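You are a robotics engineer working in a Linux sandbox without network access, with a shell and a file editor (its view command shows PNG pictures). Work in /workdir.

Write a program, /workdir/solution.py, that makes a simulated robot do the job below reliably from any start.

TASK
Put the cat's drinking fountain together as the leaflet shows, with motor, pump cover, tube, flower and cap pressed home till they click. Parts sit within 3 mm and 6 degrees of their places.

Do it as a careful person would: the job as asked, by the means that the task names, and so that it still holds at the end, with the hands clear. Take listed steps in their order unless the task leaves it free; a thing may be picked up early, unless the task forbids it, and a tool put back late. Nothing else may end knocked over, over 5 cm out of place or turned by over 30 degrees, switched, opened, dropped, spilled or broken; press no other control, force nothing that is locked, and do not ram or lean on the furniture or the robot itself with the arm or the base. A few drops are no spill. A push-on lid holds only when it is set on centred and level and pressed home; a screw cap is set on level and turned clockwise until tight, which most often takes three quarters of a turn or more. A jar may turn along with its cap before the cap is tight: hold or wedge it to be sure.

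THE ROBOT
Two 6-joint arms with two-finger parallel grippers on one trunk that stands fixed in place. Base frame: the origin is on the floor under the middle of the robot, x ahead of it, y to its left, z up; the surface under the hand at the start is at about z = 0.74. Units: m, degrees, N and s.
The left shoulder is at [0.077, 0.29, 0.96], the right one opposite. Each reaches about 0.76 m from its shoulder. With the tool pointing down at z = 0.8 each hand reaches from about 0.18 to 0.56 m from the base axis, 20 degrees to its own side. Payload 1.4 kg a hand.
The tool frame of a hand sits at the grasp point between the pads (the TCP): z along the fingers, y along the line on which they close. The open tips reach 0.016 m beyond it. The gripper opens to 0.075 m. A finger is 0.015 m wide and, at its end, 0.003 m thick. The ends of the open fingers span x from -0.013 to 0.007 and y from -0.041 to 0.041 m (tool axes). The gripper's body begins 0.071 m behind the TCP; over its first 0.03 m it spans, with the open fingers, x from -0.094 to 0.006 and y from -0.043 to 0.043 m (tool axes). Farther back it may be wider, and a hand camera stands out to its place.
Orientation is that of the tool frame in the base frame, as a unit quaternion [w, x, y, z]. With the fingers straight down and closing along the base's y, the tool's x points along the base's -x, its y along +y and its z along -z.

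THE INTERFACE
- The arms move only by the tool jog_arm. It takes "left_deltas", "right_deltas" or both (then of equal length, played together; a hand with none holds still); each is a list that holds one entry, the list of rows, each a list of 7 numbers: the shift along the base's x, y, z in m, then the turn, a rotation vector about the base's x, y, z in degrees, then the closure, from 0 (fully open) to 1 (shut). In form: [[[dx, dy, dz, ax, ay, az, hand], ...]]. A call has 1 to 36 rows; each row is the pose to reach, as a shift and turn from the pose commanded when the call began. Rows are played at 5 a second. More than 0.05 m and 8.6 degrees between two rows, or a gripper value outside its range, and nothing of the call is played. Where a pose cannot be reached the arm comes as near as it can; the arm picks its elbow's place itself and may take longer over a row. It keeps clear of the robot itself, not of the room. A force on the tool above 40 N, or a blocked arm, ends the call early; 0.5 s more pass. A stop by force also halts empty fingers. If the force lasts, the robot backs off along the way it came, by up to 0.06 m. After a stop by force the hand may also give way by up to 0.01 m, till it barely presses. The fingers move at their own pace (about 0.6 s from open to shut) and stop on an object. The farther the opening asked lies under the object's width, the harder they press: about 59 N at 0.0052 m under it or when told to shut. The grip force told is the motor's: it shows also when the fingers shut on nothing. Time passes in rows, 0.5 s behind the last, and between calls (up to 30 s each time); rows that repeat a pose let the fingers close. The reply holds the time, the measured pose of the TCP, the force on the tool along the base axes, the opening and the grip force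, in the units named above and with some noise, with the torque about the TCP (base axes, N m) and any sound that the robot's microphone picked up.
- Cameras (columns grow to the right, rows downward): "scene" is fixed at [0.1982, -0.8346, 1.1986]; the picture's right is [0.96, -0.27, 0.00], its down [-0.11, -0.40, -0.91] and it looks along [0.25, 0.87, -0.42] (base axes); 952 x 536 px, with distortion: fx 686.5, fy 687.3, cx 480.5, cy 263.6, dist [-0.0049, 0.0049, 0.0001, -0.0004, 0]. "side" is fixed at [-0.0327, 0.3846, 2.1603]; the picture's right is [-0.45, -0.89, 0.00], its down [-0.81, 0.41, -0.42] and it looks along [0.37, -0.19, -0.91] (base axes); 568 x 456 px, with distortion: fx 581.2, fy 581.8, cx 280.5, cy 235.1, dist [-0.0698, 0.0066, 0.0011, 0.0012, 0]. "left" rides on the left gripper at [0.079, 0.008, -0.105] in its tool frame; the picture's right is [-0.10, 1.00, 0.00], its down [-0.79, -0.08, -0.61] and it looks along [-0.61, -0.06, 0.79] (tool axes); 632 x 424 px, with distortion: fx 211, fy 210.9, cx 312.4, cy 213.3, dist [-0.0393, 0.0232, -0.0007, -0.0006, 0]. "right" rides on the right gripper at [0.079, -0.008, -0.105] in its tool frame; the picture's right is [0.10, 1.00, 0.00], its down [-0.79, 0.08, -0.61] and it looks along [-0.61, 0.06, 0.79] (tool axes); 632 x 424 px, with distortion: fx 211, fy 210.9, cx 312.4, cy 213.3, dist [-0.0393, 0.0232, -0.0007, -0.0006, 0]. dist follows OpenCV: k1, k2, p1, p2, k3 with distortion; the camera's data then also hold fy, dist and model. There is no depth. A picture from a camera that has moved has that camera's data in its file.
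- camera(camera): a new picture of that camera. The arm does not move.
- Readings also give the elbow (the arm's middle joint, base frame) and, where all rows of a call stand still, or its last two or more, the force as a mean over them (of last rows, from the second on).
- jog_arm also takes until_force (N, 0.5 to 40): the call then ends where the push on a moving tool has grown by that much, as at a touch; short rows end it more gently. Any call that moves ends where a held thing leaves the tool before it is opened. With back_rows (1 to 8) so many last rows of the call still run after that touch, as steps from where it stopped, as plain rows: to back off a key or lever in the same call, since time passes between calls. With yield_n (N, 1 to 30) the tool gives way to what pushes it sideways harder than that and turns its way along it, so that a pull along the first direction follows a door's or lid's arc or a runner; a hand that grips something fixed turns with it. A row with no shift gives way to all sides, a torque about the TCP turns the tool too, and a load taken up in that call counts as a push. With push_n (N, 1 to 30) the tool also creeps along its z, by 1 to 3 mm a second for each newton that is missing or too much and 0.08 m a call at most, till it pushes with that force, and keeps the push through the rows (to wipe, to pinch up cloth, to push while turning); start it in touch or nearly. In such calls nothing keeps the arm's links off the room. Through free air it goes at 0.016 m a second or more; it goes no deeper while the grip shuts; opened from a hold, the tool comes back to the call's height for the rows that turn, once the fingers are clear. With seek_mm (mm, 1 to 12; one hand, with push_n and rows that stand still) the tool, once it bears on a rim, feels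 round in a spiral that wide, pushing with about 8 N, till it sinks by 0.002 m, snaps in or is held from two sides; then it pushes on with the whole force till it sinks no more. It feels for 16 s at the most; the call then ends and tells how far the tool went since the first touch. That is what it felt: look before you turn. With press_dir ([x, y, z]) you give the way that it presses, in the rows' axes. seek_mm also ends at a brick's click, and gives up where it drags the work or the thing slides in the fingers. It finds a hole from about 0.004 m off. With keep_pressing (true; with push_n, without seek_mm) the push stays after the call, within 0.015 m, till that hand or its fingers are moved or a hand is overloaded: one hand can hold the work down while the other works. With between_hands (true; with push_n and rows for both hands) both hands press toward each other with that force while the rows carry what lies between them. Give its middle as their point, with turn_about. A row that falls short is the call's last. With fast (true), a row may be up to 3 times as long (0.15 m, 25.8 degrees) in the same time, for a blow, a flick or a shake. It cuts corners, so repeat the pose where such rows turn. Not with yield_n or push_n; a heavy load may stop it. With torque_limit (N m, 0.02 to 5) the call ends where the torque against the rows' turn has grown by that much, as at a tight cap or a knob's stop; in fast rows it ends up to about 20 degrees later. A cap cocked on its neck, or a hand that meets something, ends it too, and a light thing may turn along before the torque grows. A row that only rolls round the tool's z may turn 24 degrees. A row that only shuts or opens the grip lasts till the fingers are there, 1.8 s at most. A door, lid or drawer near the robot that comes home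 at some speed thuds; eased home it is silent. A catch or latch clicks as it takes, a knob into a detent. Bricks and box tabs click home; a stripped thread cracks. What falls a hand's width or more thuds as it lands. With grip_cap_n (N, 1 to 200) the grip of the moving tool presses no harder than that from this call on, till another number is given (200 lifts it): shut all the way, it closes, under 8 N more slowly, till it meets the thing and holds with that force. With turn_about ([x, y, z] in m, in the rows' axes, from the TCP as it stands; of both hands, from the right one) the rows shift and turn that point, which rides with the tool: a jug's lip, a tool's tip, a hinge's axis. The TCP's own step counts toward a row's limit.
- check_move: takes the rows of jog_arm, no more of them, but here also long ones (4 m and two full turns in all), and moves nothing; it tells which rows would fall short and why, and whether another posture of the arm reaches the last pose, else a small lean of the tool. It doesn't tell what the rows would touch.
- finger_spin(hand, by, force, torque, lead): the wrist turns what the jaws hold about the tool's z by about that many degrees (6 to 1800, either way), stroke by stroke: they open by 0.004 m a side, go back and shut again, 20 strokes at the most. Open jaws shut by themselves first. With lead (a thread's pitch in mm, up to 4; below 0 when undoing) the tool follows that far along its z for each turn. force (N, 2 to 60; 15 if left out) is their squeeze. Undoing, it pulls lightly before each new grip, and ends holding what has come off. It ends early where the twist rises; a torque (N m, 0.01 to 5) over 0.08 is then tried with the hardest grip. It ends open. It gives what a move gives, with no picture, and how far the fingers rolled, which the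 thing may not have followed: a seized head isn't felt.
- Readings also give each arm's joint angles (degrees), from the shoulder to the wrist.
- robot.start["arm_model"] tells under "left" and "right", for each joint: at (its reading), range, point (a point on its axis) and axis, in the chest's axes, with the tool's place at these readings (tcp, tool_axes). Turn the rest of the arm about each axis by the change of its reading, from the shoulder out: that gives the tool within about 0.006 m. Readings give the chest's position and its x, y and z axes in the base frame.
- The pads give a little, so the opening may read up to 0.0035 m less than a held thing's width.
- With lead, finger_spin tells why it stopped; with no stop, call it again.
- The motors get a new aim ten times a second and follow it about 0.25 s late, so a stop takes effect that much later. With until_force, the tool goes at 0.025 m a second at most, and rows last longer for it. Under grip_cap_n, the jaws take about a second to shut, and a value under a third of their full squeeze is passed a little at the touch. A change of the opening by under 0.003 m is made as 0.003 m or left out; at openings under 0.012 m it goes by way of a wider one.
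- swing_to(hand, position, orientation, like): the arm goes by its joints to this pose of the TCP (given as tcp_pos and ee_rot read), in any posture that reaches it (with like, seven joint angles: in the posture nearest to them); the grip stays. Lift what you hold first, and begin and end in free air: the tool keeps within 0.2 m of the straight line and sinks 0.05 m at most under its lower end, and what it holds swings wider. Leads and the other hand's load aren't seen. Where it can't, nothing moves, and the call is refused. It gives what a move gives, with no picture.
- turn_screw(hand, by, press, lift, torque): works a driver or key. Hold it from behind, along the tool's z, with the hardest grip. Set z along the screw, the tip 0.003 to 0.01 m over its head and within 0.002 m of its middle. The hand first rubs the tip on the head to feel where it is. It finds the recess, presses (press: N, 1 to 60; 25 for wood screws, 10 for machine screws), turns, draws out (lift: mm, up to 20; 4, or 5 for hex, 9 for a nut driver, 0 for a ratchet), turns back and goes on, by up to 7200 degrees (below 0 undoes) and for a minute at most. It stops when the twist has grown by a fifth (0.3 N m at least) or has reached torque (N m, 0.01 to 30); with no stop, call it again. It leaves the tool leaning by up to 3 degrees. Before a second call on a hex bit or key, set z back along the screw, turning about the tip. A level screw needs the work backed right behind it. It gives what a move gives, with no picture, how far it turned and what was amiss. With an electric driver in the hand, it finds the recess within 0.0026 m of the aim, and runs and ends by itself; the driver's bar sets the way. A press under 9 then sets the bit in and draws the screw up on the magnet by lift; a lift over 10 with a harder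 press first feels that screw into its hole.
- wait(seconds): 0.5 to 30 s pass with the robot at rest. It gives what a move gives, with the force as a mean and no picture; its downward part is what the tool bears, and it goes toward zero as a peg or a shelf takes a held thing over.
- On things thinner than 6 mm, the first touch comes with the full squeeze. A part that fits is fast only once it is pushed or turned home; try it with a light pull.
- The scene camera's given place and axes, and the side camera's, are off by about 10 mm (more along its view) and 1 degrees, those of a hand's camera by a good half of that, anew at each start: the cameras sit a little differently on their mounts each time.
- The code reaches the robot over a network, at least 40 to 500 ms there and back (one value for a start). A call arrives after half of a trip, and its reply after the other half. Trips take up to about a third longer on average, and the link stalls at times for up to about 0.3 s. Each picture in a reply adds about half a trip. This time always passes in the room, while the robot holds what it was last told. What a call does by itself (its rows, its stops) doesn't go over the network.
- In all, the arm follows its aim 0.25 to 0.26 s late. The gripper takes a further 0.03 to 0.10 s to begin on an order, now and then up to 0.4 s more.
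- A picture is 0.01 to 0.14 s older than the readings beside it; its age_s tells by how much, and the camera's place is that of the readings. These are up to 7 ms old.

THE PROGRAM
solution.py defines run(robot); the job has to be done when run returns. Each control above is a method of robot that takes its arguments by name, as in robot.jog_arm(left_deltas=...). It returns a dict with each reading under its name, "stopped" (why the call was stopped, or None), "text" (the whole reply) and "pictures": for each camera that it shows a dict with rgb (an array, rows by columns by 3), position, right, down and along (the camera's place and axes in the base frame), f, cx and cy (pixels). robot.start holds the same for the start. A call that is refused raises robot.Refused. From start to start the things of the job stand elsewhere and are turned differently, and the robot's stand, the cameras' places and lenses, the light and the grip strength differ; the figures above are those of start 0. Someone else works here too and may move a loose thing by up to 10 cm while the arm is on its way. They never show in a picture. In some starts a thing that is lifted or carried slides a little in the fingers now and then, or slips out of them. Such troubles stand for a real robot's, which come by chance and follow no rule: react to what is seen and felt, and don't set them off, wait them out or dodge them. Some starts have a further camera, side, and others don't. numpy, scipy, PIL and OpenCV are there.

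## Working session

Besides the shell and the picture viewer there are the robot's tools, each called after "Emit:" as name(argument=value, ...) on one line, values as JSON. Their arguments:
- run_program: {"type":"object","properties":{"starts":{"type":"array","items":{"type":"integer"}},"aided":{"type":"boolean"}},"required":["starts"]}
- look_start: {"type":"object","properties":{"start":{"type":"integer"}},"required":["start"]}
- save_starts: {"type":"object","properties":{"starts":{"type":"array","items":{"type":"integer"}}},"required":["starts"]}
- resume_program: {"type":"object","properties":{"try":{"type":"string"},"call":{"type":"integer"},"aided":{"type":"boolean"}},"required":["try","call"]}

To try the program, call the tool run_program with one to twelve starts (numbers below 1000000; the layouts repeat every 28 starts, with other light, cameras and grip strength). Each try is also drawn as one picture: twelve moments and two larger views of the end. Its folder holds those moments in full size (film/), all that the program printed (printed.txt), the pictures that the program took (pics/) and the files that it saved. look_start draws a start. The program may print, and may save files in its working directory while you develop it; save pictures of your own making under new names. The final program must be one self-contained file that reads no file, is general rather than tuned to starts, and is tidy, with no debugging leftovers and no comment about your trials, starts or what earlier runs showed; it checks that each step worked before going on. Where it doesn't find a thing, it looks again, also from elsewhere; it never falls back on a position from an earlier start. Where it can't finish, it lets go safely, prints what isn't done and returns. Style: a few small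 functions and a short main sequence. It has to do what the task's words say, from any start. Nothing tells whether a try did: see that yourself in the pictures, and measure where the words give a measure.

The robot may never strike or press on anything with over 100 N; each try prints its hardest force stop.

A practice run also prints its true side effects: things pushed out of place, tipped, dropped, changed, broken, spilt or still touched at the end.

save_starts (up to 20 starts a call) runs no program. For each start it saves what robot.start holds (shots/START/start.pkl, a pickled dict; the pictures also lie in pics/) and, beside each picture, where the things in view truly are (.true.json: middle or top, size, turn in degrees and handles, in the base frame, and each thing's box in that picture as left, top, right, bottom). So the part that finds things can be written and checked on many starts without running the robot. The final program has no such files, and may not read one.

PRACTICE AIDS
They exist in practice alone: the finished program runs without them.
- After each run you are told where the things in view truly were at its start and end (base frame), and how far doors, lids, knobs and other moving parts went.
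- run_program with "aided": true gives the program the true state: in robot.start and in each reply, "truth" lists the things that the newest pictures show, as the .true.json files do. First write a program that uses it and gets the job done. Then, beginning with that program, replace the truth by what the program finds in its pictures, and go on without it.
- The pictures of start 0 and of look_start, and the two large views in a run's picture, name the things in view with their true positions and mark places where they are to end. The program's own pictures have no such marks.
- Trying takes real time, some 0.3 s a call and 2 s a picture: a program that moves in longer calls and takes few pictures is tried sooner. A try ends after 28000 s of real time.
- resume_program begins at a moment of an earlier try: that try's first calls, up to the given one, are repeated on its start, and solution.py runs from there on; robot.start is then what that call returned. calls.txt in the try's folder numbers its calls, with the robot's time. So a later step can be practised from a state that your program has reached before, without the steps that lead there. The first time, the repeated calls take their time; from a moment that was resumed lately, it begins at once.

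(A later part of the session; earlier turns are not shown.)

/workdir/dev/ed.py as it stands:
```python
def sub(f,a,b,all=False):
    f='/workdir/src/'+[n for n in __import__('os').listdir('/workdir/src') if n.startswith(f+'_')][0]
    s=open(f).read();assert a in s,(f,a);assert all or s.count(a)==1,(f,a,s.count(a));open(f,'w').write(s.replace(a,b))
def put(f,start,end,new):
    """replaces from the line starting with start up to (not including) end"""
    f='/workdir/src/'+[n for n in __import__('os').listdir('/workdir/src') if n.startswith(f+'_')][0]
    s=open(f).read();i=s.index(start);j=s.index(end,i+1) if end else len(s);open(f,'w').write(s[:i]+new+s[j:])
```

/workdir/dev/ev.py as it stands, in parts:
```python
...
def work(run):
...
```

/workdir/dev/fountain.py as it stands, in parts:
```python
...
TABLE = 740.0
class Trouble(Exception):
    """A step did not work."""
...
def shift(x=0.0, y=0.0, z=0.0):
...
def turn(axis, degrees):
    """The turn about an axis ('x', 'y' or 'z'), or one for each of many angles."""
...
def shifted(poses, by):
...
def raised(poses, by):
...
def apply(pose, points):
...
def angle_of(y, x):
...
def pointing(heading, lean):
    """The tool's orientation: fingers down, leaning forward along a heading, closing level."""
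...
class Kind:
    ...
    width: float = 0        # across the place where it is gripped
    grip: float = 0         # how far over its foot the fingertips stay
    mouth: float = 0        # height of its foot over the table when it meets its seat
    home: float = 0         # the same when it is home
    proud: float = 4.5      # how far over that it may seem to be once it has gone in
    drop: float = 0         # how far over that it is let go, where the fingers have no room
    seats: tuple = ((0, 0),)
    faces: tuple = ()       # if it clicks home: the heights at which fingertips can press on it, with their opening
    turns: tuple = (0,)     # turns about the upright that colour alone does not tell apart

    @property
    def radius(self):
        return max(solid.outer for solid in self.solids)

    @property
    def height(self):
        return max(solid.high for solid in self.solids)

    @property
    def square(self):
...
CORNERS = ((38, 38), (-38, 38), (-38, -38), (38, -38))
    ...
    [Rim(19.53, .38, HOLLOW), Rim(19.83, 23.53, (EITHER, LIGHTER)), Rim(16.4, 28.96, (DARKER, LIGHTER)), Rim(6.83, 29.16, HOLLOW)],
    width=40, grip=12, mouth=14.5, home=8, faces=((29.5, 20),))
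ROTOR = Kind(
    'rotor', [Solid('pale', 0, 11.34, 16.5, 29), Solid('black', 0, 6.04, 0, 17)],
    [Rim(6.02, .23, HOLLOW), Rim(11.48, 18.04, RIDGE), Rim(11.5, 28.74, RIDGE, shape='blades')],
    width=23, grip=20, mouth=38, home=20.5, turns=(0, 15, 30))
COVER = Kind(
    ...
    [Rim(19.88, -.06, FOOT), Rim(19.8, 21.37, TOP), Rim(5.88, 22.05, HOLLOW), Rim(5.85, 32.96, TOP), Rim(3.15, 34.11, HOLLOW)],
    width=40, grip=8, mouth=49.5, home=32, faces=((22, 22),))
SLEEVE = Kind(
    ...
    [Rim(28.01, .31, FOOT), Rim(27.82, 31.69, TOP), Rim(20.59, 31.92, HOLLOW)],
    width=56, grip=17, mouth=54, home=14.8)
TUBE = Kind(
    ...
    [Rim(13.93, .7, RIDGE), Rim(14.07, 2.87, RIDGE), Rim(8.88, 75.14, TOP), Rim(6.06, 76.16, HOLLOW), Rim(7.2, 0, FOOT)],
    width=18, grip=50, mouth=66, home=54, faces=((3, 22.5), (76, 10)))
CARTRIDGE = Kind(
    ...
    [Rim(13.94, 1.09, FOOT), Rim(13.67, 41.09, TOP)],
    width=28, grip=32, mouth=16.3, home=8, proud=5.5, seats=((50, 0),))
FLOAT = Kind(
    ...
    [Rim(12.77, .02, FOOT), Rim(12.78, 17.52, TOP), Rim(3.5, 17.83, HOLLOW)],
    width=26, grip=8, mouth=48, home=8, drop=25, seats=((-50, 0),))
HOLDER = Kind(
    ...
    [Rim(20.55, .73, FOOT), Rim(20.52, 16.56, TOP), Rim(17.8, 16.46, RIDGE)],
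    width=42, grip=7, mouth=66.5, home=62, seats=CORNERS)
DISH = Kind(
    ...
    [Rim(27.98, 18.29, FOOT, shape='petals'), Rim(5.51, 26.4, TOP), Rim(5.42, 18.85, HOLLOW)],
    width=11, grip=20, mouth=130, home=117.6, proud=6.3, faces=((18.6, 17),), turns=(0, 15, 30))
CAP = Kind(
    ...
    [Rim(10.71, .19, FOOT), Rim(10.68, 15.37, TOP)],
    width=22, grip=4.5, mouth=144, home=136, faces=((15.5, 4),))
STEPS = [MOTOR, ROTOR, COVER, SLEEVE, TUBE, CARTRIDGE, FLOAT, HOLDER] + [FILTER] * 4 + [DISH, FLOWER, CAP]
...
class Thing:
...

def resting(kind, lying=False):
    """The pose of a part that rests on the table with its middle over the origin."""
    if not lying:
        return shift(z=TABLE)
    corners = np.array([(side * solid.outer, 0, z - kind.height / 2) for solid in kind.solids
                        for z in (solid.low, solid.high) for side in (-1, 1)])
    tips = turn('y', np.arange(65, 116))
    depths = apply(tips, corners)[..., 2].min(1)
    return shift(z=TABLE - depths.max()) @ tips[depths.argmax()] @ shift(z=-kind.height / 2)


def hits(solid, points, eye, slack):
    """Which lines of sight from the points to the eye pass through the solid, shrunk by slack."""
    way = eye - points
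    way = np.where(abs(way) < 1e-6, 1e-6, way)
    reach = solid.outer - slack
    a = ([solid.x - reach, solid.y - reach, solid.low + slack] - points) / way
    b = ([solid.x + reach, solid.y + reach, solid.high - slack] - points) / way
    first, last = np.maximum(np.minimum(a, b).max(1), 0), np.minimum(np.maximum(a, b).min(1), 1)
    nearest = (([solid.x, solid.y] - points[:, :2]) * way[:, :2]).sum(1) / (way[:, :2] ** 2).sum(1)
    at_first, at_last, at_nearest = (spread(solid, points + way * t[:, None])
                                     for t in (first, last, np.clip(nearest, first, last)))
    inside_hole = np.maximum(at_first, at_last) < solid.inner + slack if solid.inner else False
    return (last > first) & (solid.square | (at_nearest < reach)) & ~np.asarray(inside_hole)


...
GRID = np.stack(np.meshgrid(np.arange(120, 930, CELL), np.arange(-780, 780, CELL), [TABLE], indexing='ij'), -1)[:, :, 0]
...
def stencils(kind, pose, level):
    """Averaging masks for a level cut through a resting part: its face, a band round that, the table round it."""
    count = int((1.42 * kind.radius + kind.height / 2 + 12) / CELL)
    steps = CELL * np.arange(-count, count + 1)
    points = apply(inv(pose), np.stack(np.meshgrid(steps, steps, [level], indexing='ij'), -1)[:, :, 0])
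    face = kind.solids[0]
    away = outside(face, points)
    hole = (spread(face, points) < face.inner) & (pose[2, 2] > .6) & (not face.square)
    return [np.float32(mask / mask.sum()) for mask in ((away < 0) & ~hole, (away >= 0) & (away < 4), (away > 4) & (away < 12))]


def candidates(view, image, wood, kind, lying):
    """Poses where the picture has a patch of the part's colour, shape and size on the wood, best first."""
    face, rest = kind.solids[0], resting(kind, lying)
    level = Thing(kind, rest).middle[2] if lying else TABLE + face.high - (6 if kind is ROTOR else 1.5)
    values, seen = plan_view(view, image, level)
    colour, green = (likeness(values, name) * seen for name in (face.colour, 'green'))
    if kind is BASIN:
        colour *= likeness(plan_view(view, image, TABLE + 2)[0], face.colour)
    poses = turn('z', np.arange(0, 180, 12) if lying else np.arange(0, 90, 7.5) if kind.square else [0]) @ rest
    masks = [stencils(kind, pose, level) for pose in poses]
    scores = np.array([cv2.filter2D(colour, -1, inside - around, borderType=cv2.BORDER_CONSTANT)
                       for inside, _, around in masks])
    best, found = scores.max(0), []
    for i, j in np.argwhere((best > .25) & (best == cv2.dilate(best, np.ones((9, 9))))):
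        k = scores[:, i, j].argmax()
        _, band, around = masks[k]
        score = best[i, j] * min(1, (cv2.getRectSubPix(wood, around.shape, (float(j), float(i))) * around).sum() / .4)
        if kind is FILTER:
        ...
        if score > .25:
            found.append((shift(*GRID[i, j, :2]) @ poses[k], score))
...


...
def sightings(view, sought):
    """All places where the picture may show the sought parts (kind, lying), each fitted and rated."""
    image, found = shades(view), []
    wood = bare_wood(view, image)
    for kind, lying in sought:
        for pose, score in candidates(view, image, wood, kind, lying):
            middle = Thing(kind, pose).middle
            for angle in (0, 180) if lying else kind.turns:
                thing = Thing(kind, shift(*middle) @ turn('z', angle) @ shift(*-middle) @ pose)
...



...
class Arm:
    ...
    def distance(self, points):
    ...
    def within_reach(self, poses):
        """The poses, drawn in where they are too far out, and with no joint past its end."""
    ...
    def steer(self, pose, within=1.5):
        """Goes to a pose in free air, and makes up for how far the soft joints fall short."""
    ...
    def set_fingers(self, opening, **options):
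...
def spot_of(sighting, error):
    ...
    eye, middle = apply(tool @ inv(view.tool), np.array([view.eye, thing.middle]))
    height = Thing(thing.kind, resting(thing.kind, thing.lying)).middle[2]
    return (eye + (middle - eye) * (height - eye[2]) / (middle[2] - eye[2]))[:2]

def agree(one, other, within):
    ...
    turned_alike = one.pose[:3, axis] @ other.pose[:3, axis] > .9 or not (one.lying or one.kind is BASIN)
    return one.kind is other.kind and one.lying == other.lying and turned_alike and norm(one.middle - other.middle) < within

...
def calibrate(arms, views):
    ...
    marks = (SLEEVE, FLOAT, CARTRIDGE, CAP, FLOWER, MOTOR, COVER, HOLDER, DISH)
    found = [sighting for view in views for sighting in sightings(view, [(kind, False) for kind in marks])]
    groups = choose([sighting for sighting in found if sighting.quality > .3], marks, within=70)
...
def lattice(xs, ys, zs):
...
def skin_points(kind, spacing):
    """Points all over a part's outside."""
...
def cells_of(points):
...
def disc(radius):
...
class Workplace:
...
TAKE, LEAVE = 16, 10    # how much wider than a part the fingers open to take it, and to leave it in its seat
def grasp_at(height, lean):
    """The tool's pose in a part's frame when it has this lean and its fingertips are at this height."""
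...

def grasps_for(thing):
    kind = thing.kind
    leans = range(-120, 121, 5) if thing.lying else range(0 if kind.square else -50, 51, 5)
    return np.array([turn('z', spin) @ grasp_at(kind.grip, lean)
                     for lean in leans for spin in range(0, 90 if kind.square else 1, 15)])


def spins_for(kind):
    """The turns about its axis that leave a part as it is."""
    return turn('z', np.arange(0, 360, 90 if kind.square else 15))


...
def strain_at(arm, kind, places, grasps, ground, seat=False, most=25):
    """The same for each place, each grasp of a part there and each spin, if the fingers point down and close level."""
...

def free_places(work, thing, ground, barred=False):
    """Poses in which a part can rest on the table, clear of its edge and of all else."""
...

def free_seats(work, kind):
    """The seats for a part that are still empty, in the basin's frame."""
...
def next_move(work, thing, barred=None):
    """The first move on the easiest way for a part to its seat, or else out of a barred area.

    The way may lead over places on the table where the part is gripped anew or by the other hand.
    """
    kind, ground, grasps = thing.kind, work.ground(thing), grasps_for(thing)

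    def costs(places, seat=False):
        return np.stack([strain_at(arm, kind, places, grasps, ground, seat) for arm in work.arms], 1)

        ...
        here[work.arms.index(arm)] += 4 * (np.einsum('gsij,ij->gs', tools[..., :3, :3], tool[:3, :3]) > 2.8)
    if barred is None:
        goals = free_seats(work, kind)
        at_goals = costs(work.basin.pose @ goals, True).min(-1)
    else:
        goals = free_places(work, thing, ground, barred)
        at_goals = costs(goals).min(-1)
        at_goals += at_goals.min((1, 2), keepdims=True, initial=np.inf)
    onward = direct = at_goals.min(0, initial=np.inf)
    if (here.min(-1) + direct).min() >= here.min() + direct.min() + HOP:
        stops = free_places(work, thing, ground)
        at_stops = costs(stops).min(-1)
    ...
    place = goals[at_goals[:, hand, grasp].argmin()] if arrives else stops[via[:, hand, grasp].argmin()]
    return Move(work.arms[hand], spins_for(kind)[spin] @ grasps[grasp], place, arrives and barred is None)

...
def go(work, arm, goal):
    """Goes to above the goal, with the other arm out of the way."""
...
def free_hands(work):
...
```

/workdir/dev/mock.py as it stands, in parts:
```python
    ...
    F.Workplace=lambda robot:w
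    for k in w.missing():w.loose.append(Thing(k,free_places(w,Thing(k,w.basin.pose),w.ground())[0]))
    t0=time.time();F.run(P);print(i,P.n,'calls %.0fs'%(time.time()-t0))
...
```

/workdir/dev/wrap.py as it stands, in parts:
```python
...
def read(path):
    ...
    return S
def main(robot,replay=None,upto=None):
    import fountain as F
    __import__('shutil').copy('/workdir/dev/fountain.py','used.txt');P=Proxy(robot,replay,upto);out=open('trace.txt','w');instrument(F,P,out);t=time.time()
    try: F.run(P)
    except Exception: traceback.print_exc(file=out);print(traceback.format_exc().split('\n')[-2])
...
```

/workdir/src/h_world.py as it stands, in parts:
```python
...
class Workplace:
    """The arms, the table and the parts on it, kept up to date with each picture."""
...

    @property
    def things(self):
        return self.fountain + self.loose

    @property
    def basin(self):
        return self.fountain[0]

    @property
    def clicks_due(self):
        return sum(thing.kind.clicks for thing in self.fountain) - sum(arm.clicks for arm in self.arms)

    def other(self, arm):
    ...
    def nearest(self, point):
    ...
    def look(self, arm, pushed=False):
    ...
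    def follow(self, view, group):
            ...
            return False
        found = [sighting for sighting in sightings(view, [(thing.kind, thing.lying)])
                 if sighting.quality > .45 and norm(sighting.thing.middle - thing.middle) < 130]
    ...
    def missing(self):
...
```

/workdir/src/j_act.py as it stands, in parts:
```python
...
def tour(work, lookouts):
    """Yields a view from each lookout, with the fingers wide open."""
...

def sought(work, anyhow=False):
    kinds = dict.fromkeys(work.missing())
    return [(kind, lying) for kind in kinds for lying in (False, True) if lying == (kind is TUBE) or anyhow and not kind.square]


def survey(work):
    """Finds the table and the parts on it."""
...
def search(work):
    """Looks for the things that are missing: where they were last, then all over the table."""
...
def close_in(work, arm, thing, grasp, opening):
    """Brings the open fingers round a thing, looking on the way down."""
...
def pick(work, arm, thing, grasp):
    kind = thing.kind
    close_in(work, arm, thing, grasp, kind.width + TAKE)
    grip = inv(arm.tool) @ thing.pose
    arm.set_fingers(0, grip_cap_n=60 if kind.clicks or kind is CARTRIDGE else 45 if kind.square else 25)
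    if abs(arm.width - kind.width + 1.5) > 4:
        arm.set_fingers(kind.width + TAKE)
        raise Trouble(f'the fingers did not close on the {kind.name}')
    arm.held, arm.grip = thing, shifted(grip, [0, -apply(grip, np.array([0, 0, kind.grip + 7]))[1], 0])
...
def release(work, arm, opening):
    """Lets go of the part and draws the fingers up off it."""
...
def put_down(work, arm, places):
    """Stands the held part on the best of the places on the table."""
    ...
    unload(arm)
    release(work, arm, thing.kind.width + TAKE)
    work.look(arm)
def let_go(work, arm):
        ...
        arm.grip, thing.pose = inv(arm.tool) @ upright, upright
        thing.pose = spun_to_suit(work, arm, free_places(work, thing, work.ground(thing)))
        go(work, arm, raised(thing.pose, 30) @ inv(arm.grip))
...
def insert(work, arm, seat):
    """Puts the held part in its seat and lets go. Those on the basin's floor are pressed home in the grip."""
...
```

```bash
cd /workdir/dev; python - <<'E'
from ed import *
sub('b',"""    turns: tuple = (0,)     # turns about the upright that colour alone does not tell apart
""","""    turns: tuple = (0,)     # turns about the upright that colour alone does not tell apart
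    tilts: tuple = (0,)     # how it rests on the table: as it is laid out, then as it may after a fall
    under: float = 0        # how far over the table the fingertips stay when it is upside down
""")
sub('b',"width=40, grip=12, mouth=14.5, home=8, faces=((29.5, 20),))","width=40, grip=12, mouth=14.5, home=8, faces=((29.5, 20),), tilts=(0, 90, 180), under=12)")
sub('b',"home=20.5, turns=(0, 15, 30))","home=20.5, turns=(0, 15, 30), tilts=(0, 72, 180), under=4)")
sub('b',"faces=((22, 22),))","faces=((22, 22),), tilts=(0, 90, 139), under=18)")
sub('b',"home=14.8)","home=14.8, tilts=(0, 90))")
sub('b',"faces=((3, 22.5), (76, 10)))","faces=((3, 22.5), (76, 10)), tilts=(94, 0))")
sub('b',"seats=((50, 0),))","seats=((50, 0),), tilts=(0, 90, 180), under=15)")
sub('b',"seats=((-50, 0),))","seats=((-50, 0),), tilts=(0, 90))")
sub('b',"seats=CORNERS)","seats=CORNERS, tilts=(0, 90, 180), under=4)")
sub('b',"faces=((18.6, 17),), turns=(0, 15, 30))","faces=((18.6, 17),), turns=(0, 15, 30),\n    tilts=(0, 75, 180), under=13)")
sub('b',"faces=((15.5, 4),))","faces=((15.5, 4),), tilts=(0, 90, 180), under=4)")
sub('b',"""    @property
    def lying(self):
        return abs(self.pose[2, 2]) < .6
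""","""    @property
    def tilt(self):
        return min(self.kind.tilts, key=lambda tilt: abs(np.cos(np.radians(tilt)) - self.pose[2, 2]))

    @property
    def lying(self):
        return 0 < self.tilt < 180

    @property
    def upturned(self):
        return self.tilt > 120
""")
put('b',"def resting(","def hits(",'''def resting(kind, tilt=0):
    """The pose of a part that rests on the table with its middle over the origin."""
    pose = turn('y', tilt) @ shift(z=-kind.height / 2)
    corners = np.array([(solid.outer, 0, z) for solid in kind.solids for z in (solid.low, solid.high)])
    return raised(pose, TABLE - apply(pose, corners)[:, 2].min())


''')
sub('d',"(pose[2, 2] > .6) & (not face.square)","(abs(pose[2, 2]) > .9) & (not face.square)")
sub('d',"def candidates(view, image, wood, kind, lying):","def candidates(view, image, wood, kind, tilt):")
sub('d',"""    face, rest = kind.solids[0], resting(kind, lying)
    level = Thing(kind, rest).middle[2] if lying else TABLE + face.high - (6 if kind is ROTOR else 1.5)
""","""    face, rest, lying = kind.solids[0], resting(kind, tilt), 0 < tilt < 180
    ends = apply(rest, lattice([0], [0], [face.low, face.high]))[:, 2]
    level = ends.mean() if lying else ends.max() - (6 if kind is ROTOR else 1.5)
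""")
sub('d',"sought parts (kind, lying)","sought parts (kind, tilt)")
sub('d',"""    for kind, lying in sought:
        for pose, score in candidates(view, image, wood, kind, lying):
            middle = Thing(kind, pose).middle
""","""    for kind, tilt in sought:
        for pose, score in candidates(view, image, wood, kind, tilt):
            middle, lying = Thing(kind, pose).middle, Thing(kind, pose).lying
""")
sub('f',"resting(thing.kind, thing.lying)","resting(thing.kind, thing.tilt)",True)
sub('f',"one.lying == other.lying","one.tilt == other.tilt")
sub('f',"[(kind, False) for kind in marks]","[(kind, 0) for kind in marks]")
sub('h',"[(thing.kind, thing.lying)]","[(thing.kind, thing.tilt)]")
put('j',"def sought(","def survey(",'''def sought(work, anyhow=False):
    return [(kind, tilt) for kind in dict.fromkeys(work.missing()) for tilt in (kind.tilts if anyhow else kind.tilts[:1])]


''')
put('i',"def grasps_for(","def spins_for(",'''def grasps_for(thing):
    """The tool's poses in a part's frame from which it can be taken. One that is upside down is taken from its foot."""
    kind = thing.kind
    leans = range(-120, 121, 5) if thing.lying else range(0 if kind.square else -50, 51, 5)
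    if thing.upturned:
        return np.array([shift(z=kind.height) @ turn('x', 180) @ grasp_at(kind.under, lean) for lean in leans])
    return np.array([turn('z', spin) @ grasp_at(kind.grip, lean)
                     for lean in leans for spin in range(0, 90 if kind.square else 1, 15)])


''')
put('i',"def free_places(","def free_seats(",'''def free_places(work, thing, ground, tilts, barred=False):
    """Poses in which a part can rest on the table with one of these tilts, clear of the edge and of all else."""
    kind = thing.kind
    free = (cv2.erode(np.uint8(work.table), disc(16)) > 0) & (ground.grown(12) == 0) & ~np.asarray(barred)
    spots = GRID[::7, ::7].reshape(-1, 3) * [1, 1, 0]
    spots = spots[free[cells_of(spots)] & (np.min([arm.distance(spots) for arm in work.arms], 0) < 580)]
    skin, found = skin_points(kind, 10), []
    for tilt in sorted(tilts):
        lying = 0 < tilt < 180
        for heading in range(0, 360, 30) if lying else range(0, 90 if kind.square else 1, 15):
            places = shifted(np.tile(turn('z', heading) @ resting(kind, tilt), (len(spots), 1, 1)), spots)
            places = places[free[cells_of(apply(places, skin))].all(-1)]
            places = places[np.argsort(norm(places[:, :3, 3] - (work.basin.middle + thing.middle) / 2, axis=1))]
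            found.append(places[:120:4] if lying else places[:100 if kind.square else 200])
    return np.concatenate(found)


''')
sub('i','''    """The first move on the easiest way for a part to its seat, or else out of a barred area.

    The way may lead over places on the table where the part is gripped anew or by the other hand.
    """
    kind, ground, grasps = thing.kind, work.ground(thing), grasps_for(thing)
''','''    """The first move on the easiest way for a part to its seat, or else out of a barred area.

    The way may lead over places on the table where the part is gripped anew or by the other hand.
    A part that is upside down is first laid on its side.
    """
    kind, ground, grasps = thing.kind, work.ground(thing), grasps_for(thing)
    tilts, to_seat = {thing.tilt, 0}, barred is None and not thing.upturned
''')
sub('i','''    if barred is None:
        goals = free_seats(work, kind)
        at_goals = costs(work.basin.pose @ goals, True).min(-1)
    else:
        goals = free_places(work, thing, ground, barred)
        at_goals = costs(goals).min(-1)
        at_goals += at_goals.min((1, 2), keepdims=True, initial=np.inf)
''','''    if to_seat:
        goals = free_seats(work, kind)
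        at_goals = costs(work.basin.pose @ goals, True).min(-1)
    else:
        goals = free_places(work, thing, ground, kind.tilts[1:2]) if barred is None else free_places(work, thing, ground, tilts, barred)
        at_goals = costs(goals).min(-1)
        at_goals += at_goals.min((1, 2), keepdims=True, initial=np.inf)
''')
sub('i',"stops = free_places(work, thing, ground)","stops = free_places(work, thing, ground, tilts)")
sub('i',"arrives and barred is None)","arrives and to_seat)")
sub('j',"free_places(work, thing, work.ground(thing)))","free_places(work, thing, work.ground(thing), [0]))")
sub('j','''    kind = thing.kind
    close_in(work, arm, thing, grasp, kind.width + TAKE)
''','''    kind, opening = thing.kind, opening_for(thing.kind, grasp)
    close_in(work, arm, thing, grasp, opening)
''')
sub('j','''    if abs(arm.width - kind.width + 1.5) > 4:
        arm.set_fingers(kind.width + TAKE)
''','''    if not kind.width - 5.5 < arm.width < opening - TAKE + 2.5:
        arm.set_fingers(opening)
''')
sub('j',"release(work, arm, thing.kind.width + TAKE)","release(work, arm, opening_for(thing.kind, arm.grip))")
sub('i','''def spins_for(''','''def opening_for(kind, grasp):
    """How wide the fingers open round a part on the table. From its foot's side they pass its widest place."""
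    return TAKE + (2 * kind.radius if grasp[2, 2] > .5 else kind.width)


def spins_for(''')
E
sed -i 's/w.ground())\[0\]/w.ground(),[0])[0]/' mock.py; python -c "
from lab import *
for k in STEPS: print(k.name,[resting(k,t)[:3,3] for t in k.tilts])"; python mock.py 0 3; cat t11.py | head -30
```

```text
motor [array([  0.,   0., 740.]), array([-15. ,   0. , 759.8]), array([ -0.,   0., 770.])]
rotor [array([  0.,   0., 740.]), array([-13.8,   0. , 745.7]), array([ -0.,   0., 769.])]
pump cover [array([  0.,   0., 740.]), array([-17. ,   0. , 759.9]), array([-11.2,   0. , 769.6])]
sleeve [array([  0.,   0., 740.]), array([-16. ,   0. , 767.9])]
tube [array([-37.9,   0. , 754.3]), array([  0.,   0., 740.])]
cartridge [array([  0.,   0., 740.]), array([-21.,   0., 754.]), array([ -0.,   0., 782.])]
float [array([  0.,   0., 740.]), array([ -9. ,   0. , 752.8])]
filter holder [array([  0.,   0., 740.])]
filter [array([  0.,   0., 740.]), array([ -8.3,   0. , 760.6]), array([ -0. ,   0. , 756.7])]
filter [array([  0.,   0., 740.]), array([ -8.3,   0. , 760.6]), array([ -0. ,   0. , 756.7])]
filter [array([  0.,   0., 740.]), array([ -8.3,   0. , 760.6]), array([ -0. ,   0. , 756.7])]
filter [array([  0.,   0., 740.]), array([ -8.3,   0. , 760.6]), array([ -0. ,   0. , 756.7])]
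dish [array([  0.,   0., 740.])]
flower [array([  0.,   0., 740.]), array([-12.9,   0. , 761.7]), array([ -0. ,   0. , 766.7])]
cap [array([  0.,   0., 740.]), array([ -7.8,   0. , 750.8]), array([ -0. ,   0. , 755.5])]
The fountain is put together.
0 430 calls 22s
The fountain is put together.
3 473 calls 36s
from lab import *
import time
L=pickle.load(open('../layouts.pkl','rb')) if 0 else None
def world(i):
    import json
    st=pickle.load(open(f'../shots/{i}/start.pkl','rb'));w=Workplace(types.SimpleNamespace(start=st));seen={}
    for f in glob.glob(f'../shots/{i}/pics/*.true.json'):
        for t in json.load(open(f))['things']: seen[t['name'],tuple(t.get('centre',()))]=t
    T=true_things(list(seen.values()));w.fountain=[t for t in T if t.kind is BASIN];w.loose=[t for t in T if t.kind is not BASIN]
    b=w.basin.middle;X,Y=np.meshgrid(np.arange(405*2//2*1+1)*2+119,np.arange(780)*2-781,indexing='ij');X=X[:len(w.table)];Y=Y[:len(w.table)]
    front=min(45*np.floor((b[0]-190-5)/45)+5,min(t.middle[0]-t.kind.radius for t in T)-8)
    w.table=((X>front)&(X<front+520)&(Y<b[1]+680)&~((abs(Y-b[1])<210)&(X>front+335)))|(cv2.dilate(height_map(w.things),disc(14))>0);w.room=room_map(w.table)
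    return w
def do(w,t,barred=None):
    o=''
    for _ in range(4):
        m=next_move(w,t,barred)
        if m is None:
            if barred is not None:return o+'FAIL'
            a=w.nearest(t.middle);way=unit((a.base-t.middle)*[1,1,0]);by=(110 if t.kind.square else 230)*way;mg=max(14,60-t.kind.radius)
            for u in in_the_way(w,swept(t,by,mg)):
                if u is not t:o+='[%s %s]'%(u.kind.name[-4:],do(w,u,swept(t,by,mg+14)))
            if next_move(w,t) is None:
                try:T=t.pose@dragging_grasp(w,a,t)
                except Trouble:w.loose.append(t);return o+'FAIL'
                o+='DRAG%.0f'%np.degrees(np.arccos(-T[2,2]));t.pose=shifted(t.pose,100*way)
            continue
        o+='%s%.0f'%(m.arm.hand[0],angle_of(-m.grasp[2,0],-m.grasp[2,2]))
        if m.is_seat: t.pose=w.basin.pose@m.place;w.loose.remove(t);w.fountain.append(t);return o
        t.pose=m.place
```

```bash
cd /workdir/dev; cat > exp.py <<'E'
# practice only: turns parts over after the survey, to see and to try how the program rights them
import numpy as np
def tip(F,work,thing,tilt):
    kind,ground=thing.kind,work.ground(thing)
    if tilt>120: grasps=np.array([F.shift(z=kind.height)@F.turn('x',180)@F.grasp_at(kind.under,l) for l in range(-100,101,5)])
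    else: grasps=np.array([F.grasp_at(kind.grip,l) for l in range(-60,61,5)])
    places=F.free_places(work,thing,ground,[tilt]);best=(np.inf,)
    for arm in work.arms:
        here=F.strain_at(arm,kind,thing.pose[None],grasps,ground)[0];there=F.strain_at(arm,kind,places,grasps,ground).min(-1)
        tot=here+there.min(0)[:,None];g,s=np.unravel_index(tot.argmin(),tot.shape)
        if tot[g,s]<best[0]:best=(tot[g,s],arm,F.spins_for(kind)[s]@grasps[g],places[there[:,g].argmin()])
    if np.isinf(best[0]):raise F.Trouble('no way to tip')
    F.pick(work,best[1],thing,best[2]);of=F.opening_for
    if kind in(F.FLOWER,F.COVER):F.opening_for=lambda *a:75
    try:F.put_down(work,best[1],best[3][None])
    finally:F.opening_for=of
def upset(F,P,work,plan):
    for kind,tilts in plan:
        thing=min((t for t in work.loose if t.kind is kind),key=lambda t:work.nearest(t.middle).distance(t.middle))
        try:
            for tilt in tilts:tip(F,work,thing,tilt)
        except F.Trouble as e:
            print('upset',kind.name,e);F.free_hands(work)
        else:
            if tilts[-1]==110:thing.pose=F.shift(*thing.middle[:2])@F.turn('z',F.angle_of(thing.pose[1,2],thing.pose[0,2]))@F.resting(kind,kind.tilts[2])
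        yield thing
def photos(F,P,work,thing):
    arm=work.nearest(thing.middle)
    for lean,gap in((5,90),(10,30),(35,30)):
        try:
            F.go(work,arm,goal:=F.shift(*thing.middle[:2],F.TABLE+thing.kind.height+gap)@F.pointing(arm.heading(thing.middle),lean));arm.set_fingers(thing.kind.radius*2+16)
            arm.steer(arm.within_reach(goal),3);work.look(arm)
        except F.Trouble as e:print('photo',e)
def gather(F,P):
    work=F.Workplace(P);F.survey(work);F.search(work)
    plan=[(F.CAP,(90,180)),(F.FLOWER,(110,)),(F.CARTRIDGE,(90,180)),(F.FILTER,(90,180)),(F.MOTOR,(90,180)),(F.COVER,(110,)),(F.ROTOR,(72,180))]
    for thing in upset(F,P,work,plan):photos(F,P,work,thing)
    for v in F.tour(work,F.product(work.arms,F.SECOND_TOUR+F.FIRST_TOUR)):pass
E
python - <<'E'
s=open('wrap.py').read()
s=s.replace("def main(robot,replay=None,upto=None):","def main(robot,replay=None,upto=None,job=None):").replace("try: F.run(P)","try: job(F,P) if job else F.run(P)")
open('wrap.py','w').write(s)
E
cat > ../solution.py <<'E'
import sys
sys.path.insert(0,'/workdir/dev')
import wrap,exp
def run(robot): wrap.main(robot,job=exp.gather)
E
python -c "import lab"
```

```text
(no output)
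```

Emit:
run_program(starts=[75,74,81,63], aided=true)

```text
start 75: the program ran to its end; ended at 664 s after 318 calls; force stops 0; side effects: none; picture: runs/030_start75/film.png
truly, at the start (base frame, m): fountain basin middle [0.445, 0.089, 0.775], turned -4.0 degrees; pump rotor middle [0.371, 0.234, 0.754], turned -170.0 degrees; pump sleeve middle [0.438, 0.402, 0.756], turned -19.0 degrees; level float middle [0.424, -0.116, 0.749], turned 100.0 degrees; mineral cartridge middle [0.414, -0.032, 0.761], turned -8.0 degrees; filter holder middle [0.582, 0.445, 0.753], turned -80.0 degrees; carbon filter middle [0.287, 0.078, 0.748], turned 94.0 degrees; carbon filter middle [0.554, -0.127, 0.748], turned -6.0 degrees; carbon filter middle [0.534, -0.041, 0.748], turned 85.0 degrees; carbon filter middle [0.31, -0.049, 0.748], turned 37.0 degrees; drinking dish middle [0.618, -0.317, 0.757], turned 148.0 degrees; pump motor middle [0.434, 0.244, 0.755], turned -6.0 degrees; pump cover middle [0.529, 0.218, 0.757], turned 18.0 degrees; riser tube middle [0.382, 0.503, 0.752], turned -115.0 degrees; flower spout middle [0.417, -0.323, 0.753], turned 77.0 degrees; bubbler cap middle [0.361, -0.201, 0.748], turned 173.0 degrees
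truly, at the end (base frame, m): fountain basin middle [0.445, 0.089, 0.775], turned -4.0 degrees; pump rotor middle [0.391, 0.315, 0.75], turned 174.0 degrees; pump sleeve middle [0.441, 0.404, 0.756], turned -20.0 degrees; level float middle [0.424, -0.116, 0.749], turned 100.0 degrees; mineral cartridge middle [0.318, 0.283, 0.761], turned -95.0 degrees; filter holder middle [0.582, 0.445, 0.753], turned -80.0 degrees; carbon filter middle [0.433, -0.5, 0.748], turned -87.0 degrees; carbon filter middle [0.554, -0.127, 0.748], turned -6.0 degrees; carbon filter middle [0.534, -0.041, 0.748], turned 85.0 degrees; carbon filter middle [0.31, -0.049, 0.748], turned 37.0 degrees; drinking dish middle [0.618, -0.317, 0.757], turned 148.0 degrees; pump motor middle [0.315, 0.471, 0.76], turned 31.0 degrees; pump cover middle [0.529, 0.218, 0.757], turned 18.0 degrees; riser tube middle [0.382, 0.503, 0.752], turned -115.0 degrees; flower spout middle [0.417, -0.323, 0.753], turned 77.0 degrees; bubbler cap middle [0.361, -0.201, 0.748], turned 173.0 degrees
upset cap no way to tip
upset flower no way to tip
upset motor the left hand met something
upset pump cover no way to tip
upset rotor the rotor is not where it was
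calls 318 real 458 cpu 47

start 74: the program ran to its end; ended at 700 s after 321 calls; force stops 0; side effects: none; picture: runs/030_start74/film.png
truly, at the start (base frame, m): fountain basin middle [0.527, -0.088, 0.775], turned -91.0 degrees; pump rotor middle [0.376, 0.074, 0.754], turned 111.0 degrees; pump sleeve middle [0.446, 0.054, 0.756], turned -117.0 degrees; level float middle [0.395, -0.239, 0.749], turned 9.0 degrees; mineral cartridge middle [0.452, -0.255, 0.761], turned -177.0 degrees; filter holder middle [0.547, 0.258, 0.753], turned -81.0 degrees; carbon filter middle [0.438, -0.546, 0.748], turned 163.0 degrees; carbon filter middle [0.385, -0.041, 0.748], turned 100.0 degrees; carbon filter middle [0.56, -0.303, 0.748], turned -74.0 degrees; carbon filter middle [0.573, -0.23, 0.748], turned -156.0 degrees; drinking dish middle [0.635, -0.455, 0.757], turned -158.0 degrees; pump motor middle [0.371, -0.147, 0.755], turned -35.0 degrees; pump cover middle [0.4, 0.333, 0.757], turned -148.0 degrees; riser tube middle [0.365, 0.178, 0.752], turned 99.0 degrees; flower spout middle [0.373, -0.367, 0.753], turned 82.0 degrees; bubbler cap middle [0.408, -0.445, 0.748], turned 143.0 degrees
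truly, at the end (base frame, m): fountain basin middle [0.527, -0.088, 0.775], turned -91.0 degrees; pump rotor middle [0.35, -0.308, 0.75], turned 112.0 degrees; pump sleeve middle [0.446, 0.054, 0.756], turned -117.0 degrees; level float middle [0.395, -0.239, 0.749], turned 9.0 degrees; mineral cartridge middle [0.349, -0.416, 0.761], turned -79.0 degrees; filter holder middle [0.547, 0.258, 0.753], turned -81.0 degrees; carbon filter middle [0.438, -0.546, 0.748], turned 163.0 degrees; carbon filter middle [0.467, -0.698, 0.748], turned -103.0 degrees; carbon filter middle [0.56, -0.303, 0.748], turned -74.0 degrees; carbon filter middle [0.573, -0.23, 0.748], turned -156.0 degrees; drinking dish middle [0.635, -0.455, 0.757], turned -158.0 degrees; pump motor middle [0.552, -0.591, 0.76], turned -120.0 degrees; pump cover middle [0.4, 0.333, 0.757], turned -148.0 degrees; riser tube middle [0.365, 0.178, 0.752], turned 99.0 degrees; flower spout middle [0.377, -0.368, 0.758], turned 75.0 degrees; bubbler cap middle [0.408, -0.445, 0.748], turned 143.0 degrees
upset cap no way to tip
upset flower no way to tip
upset motor no way to tip
upset pump cover no way to tip
upset rotor no way to tip
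calls 321 real 490 cpu 49

start 81: the program ran to its end; ended at 461 s after 204 calls; force stops 0; side effects: none; picture: runs/030_start81/film.png
truly, at the start (base frame, m): fountain basin middle [0.558, -0.045, 0.775], turned -86.0 degrees; pump rotor middle [0.396, 0.385, 0.754], turned -48.0 degrees; pump sleeve middle [0.503, 0.092, 0.756], turned -91.0 degrees; level float middle [0.422, -0.179, 0.749], turned 135.0 degrees; mineral cartridge middle [0.398, -0.124, 0.761], turned 150.0 degrees; filter holder middle [0.59, 0.316, 0.753], turned 115.0 degrees; carbon filter middle [0.338, 0.014, 0.748], turned -116.0 degrees; carbon filter middle [0.56, -0.229, 0.748], turned -128.0 degrees; carbon filter middle [0.539, 0.164, 0.748], turned 1.0 degrees; carbon filter middle [0.585, 0.099, 0.748], turned 93.0 degrees; drinking dish middle [0.579, -0.449, 0.757], turned 86.0 degrees; pump motor middle [0.415, 0.071, 0.755], turned 58.0 degrees; pump cover middle [0.373, 0.234, 0.757], turned 96.0 degrees; riser tube middle [0.402, 0.152, 0.752], turned -6.0 degrees; flower spout middle [0.434, -0.338, 0.753], turned 79.0 degrees; bubbler cap middle [0.466, -0.249, 0.748], turned -18.0 degrees
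truly, at the end (base frame, m): fountain basin middle [0.558, -0.045, 0.775], turned -86.0 degrees; pump rotor middle [0.44, 0.328, 0.75], turned -38.0 degrees; pump sleeve middle [0.503, 0.092, 0.756], turned -91.0 degrees; level float middle [0.422, -0.179, 0.749], turned 135.0 degrees; mineral cartridge middle [0.344, 0.393, 0.761], turned 78.0 degrees; filter holder middle [0.59, 0.316, 0.753], turned 115.0 degrees; carbon filter middle [0.379, -0.614, 0.748], turned 126.0 degrees; carbon filter middle [0.56, -0.229, 0.748], turned -128.0 degrees; carbon filter middle [0.539, 0.164, 0.748], turned 1.0 degrees; carbon filter middle [0.585, 0.099, 0.748], turned 93.0 degrees; drinking dish middle [0.579, -0.449, 0.757], turned 86.0 degrees; pump motor middle [0.415, 0.071, 0.755], turned 58.0 degrees; pump cover middle [0.373, 0.234, 0.757], turned 96.0 degrees; riser tube middle [0.402, 0.152, 0.752], turned -6.0 degrees; flower spout middle [0.434, -0.338, 0.753], turned 79.0 degrees; bubbler cap middle [0.466, -0.249, 0.748], turned -18.0 degrees
upset cap no way to tip
upset flower no way to tip
upset motor something has been moved
upset pump cover no way to tip
ValueError: min() iterable argument is empty
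calls 204 real 333 cpu 40

start 63: the program ran to its end; ended at 581 s after 296 calls; force stops 0; side effects: none; picture: runs/030_start63/film.png
truly, at the start (base frame, m): fountain basin middle [0.539, 0.021, 0.775], turned -86.0 degrees; pump rotor middle [0.381, 0.366, 0.754], turned -100.0 degrees; pump sleeve middle [0.395, 0.299, 0.756], turned 122.0 degrees; level float middle [0.399, 0.193, 0.749], turned -80.0 degrees; mineral cartridge middle [0.525, -0.152, 0.761], turned -118.0 degrees; filter holder middle [0.599, 0.382, 0.753], turned 175.0 degrees; carbon filter middle [0.38, 0.035, 0.748], turned -123.0 degrees; carbon filter middle [0.392, -0.416, 0.748], turned -78.0 degrees; carbon filter middle [0.387, -0.111, 0.748], turned -76.0 degrees; carbon filter middle [0.597, 0.237, 0.748], turned -169.0 degrees; drinking dish middle [0.537, -0.403, 0.757], turned -159.0 degrees; pump motor middle [0.426, 0.141, 0.755], turned -91.0 degrees; pump cover middle [0.462, 0.431, 0.757], turned 33.0 degrees; riser tube middle [0.484, 0.171, 0.752], turned -82.0 degrees; flower spout middle [0.364, -0.252, 0.753], turned -137.0 degrees; bubbler cap middle [0.498, -0.205, 0.748], turned 61.0 degrees
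truly, at the end (base frame, m): 
upset cap no way to tip
upset flower no way to tip
upset cartridge no way to tip
upset filter no way to tip
upset pump cover no way to tip
upset rotor no way to tip
calls 296 real 417 cpu 46
```

```bash
cd /workdir/dev; cat > cr3.py <<'E'
# close views of turned parts
import sys,numpy as np,cv2,cr,wrap
rows=[]
for arg in sys.argv[1:]:
    run,name,lo=arg.split(':');out=[]
    for n,(call,kw,o) in enumerate(wrap.read('/workdir/runs/%s/log.pkl'%run)):
        if call!='camera':continue
        p=o['pictures'][kw['camera']];R=np.array([p['right'],p['down'],p['along']])
        for u in o.get('truth') or []:
            if name in u['name'] and u['tilt']>=int(lo):
                c=R@(np.array(u['centre'])-p['position'])
                if c[2]<.05:continue
                x,y=c[0]/c[2]*p['f']+p['cx'],c[1]/c[2]*p['f']+p['cy'];d=np.linalg.norm(c)
                if 150<x<480 and 60<y<300 and d<.3:
                    s=int(.036/d*p['f'])+8
                    im=cv2.getRectSubPix(np.asarray(p['rgb'],np.uint8)[...,::-1].copy(),(2*s,2*s),(float(x),float(y)))
                    im=cv2.resize(im,(250,250),interpolation=cv2.INTER_CUBIC);cv2.putText(im,'%d t%d d%d'%(n,u['tilt'],d*1000),(3,14),0,.5,(255,255,255));out.append(im)
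    ims=[out[int(i)] for i in np.linspace(0,len(out)-1,min(6,len(out)))];ims+=[np.zeros((250,250,3),np.uint8)]*(6-len(ims));rows.append(np.hstack(ims))
cv2.imwrite('../v/a.png',np.vstack(rows))
E
python cr3.py 030_start75:carbon:170 030_start74:cartridge:170 030_start74:motor:80 030_start75:motor:80 030_start74:rotor:60; for s in 75 74 81 63; do grep "TROUBLE\|LOSE\|follow" ../runs/030_start$s/trace.txt | cut -c1-150 | head -12; echo; done
```

```text
#140   follow dish [ 614.1 -316.7  757.2] -> [ 614.1 -316.7  757.2] False true off [ 3.9 -0.3 -0.2]
#223 TROUBLE Blocked the left hand met something
#252   follow rotor [369.8 235.  754.9] -> [369.8 235.  754.9] False true off [21.2 80.  -4.9]
#252 LOSE rotor [369.8 235.  754.9] true off [21.2 80.  -4.9]
#252 TROUBLE Trouble the rotor is not where it was

#242   follow flower [ 365.9 -367.5  753.3] -> [ 365.9 -367.5  753.3] False true off [11.1 -0.5  4.7]
#244   follow flower [ 365.9 -367.5  753.3] -> [ 365.9 -367.5  753.3] False true off [11.1 -0.5  4.7]
#246   follow flower [ 365.9 -367.5  753.3] -> [ 365.9 -367.5  753.3] False true off [11.1 -0.5  4.7]
#254   follow flower [ 365.9 -367.5  753.3] -> [ 365.9 -367.5  753.3] False true off [11.1 -0.5  4.7]
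#254 LOSE flower [ 365.9 -367.5  753.3] true off [11.1 -0.5  4.7]

#26   follow motor [414.6  71.  755. ] -> [414.6  71.  755. ] False true off [0.4 0.  0. ]
#26   follow filter [539.4 164.2 748.4] -> [539.4 164.2 748.4] False true off [-0.4 -0.2 -0.4]
#79   follow cartridge [337.2 362.2 754. ] -> [337.2 362.2 754. ] False true off [ 6.8 -4.2  0. ]
#81   follow pump cover [373.9 237.1 757. ] -> [373.9 237.1 757. ] False true off [-0.9 -3.1  0. ]
#86   follow pump cover [374.1 238.6 757. ] -> [374.1 238.6 757. ] False true off [-1.1 -4.6  0. ]
#89   follow pump cover [374.1 238.6 757. ] -> [374.1 238.6 757. ] False true off [-1.1 -4.6  0. ]
#108   follow rotor [397.  386.6 754.6] -> [397.  386.6 754.6] False true off [ 43.  -58.6  -4.6]
#111   follow rotor [397.  386.6 754.6] -> [397.  386.6 754.6] False true off [ 43.  -58.6  -4.6]
#120   follow filter [585.7  98.  748.3] -> [585.7  98.  748.3] False true off [-0.7  1.  -0.3]
#123   follow motor [413.1  73.6 755.1] -> [413.1  73.6 755.1] False true off [ 1.9 -2.6 -0.1]
#179   follow basin [557.7 -45.4 774.5] -> [554.2 -49.7 774. ] True true off [3.8 4.7 1. ]
#179   follow rotor [397.  386.6 754.6] -> [397.  386.6 754.6] False true off [ 43.  -58.6  -4.6]

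#132   follow filter holder [600.5 380.3 753.3] -> [600.5 380.3 753.3] False true off [-1.5  1.7 -0.3]
```

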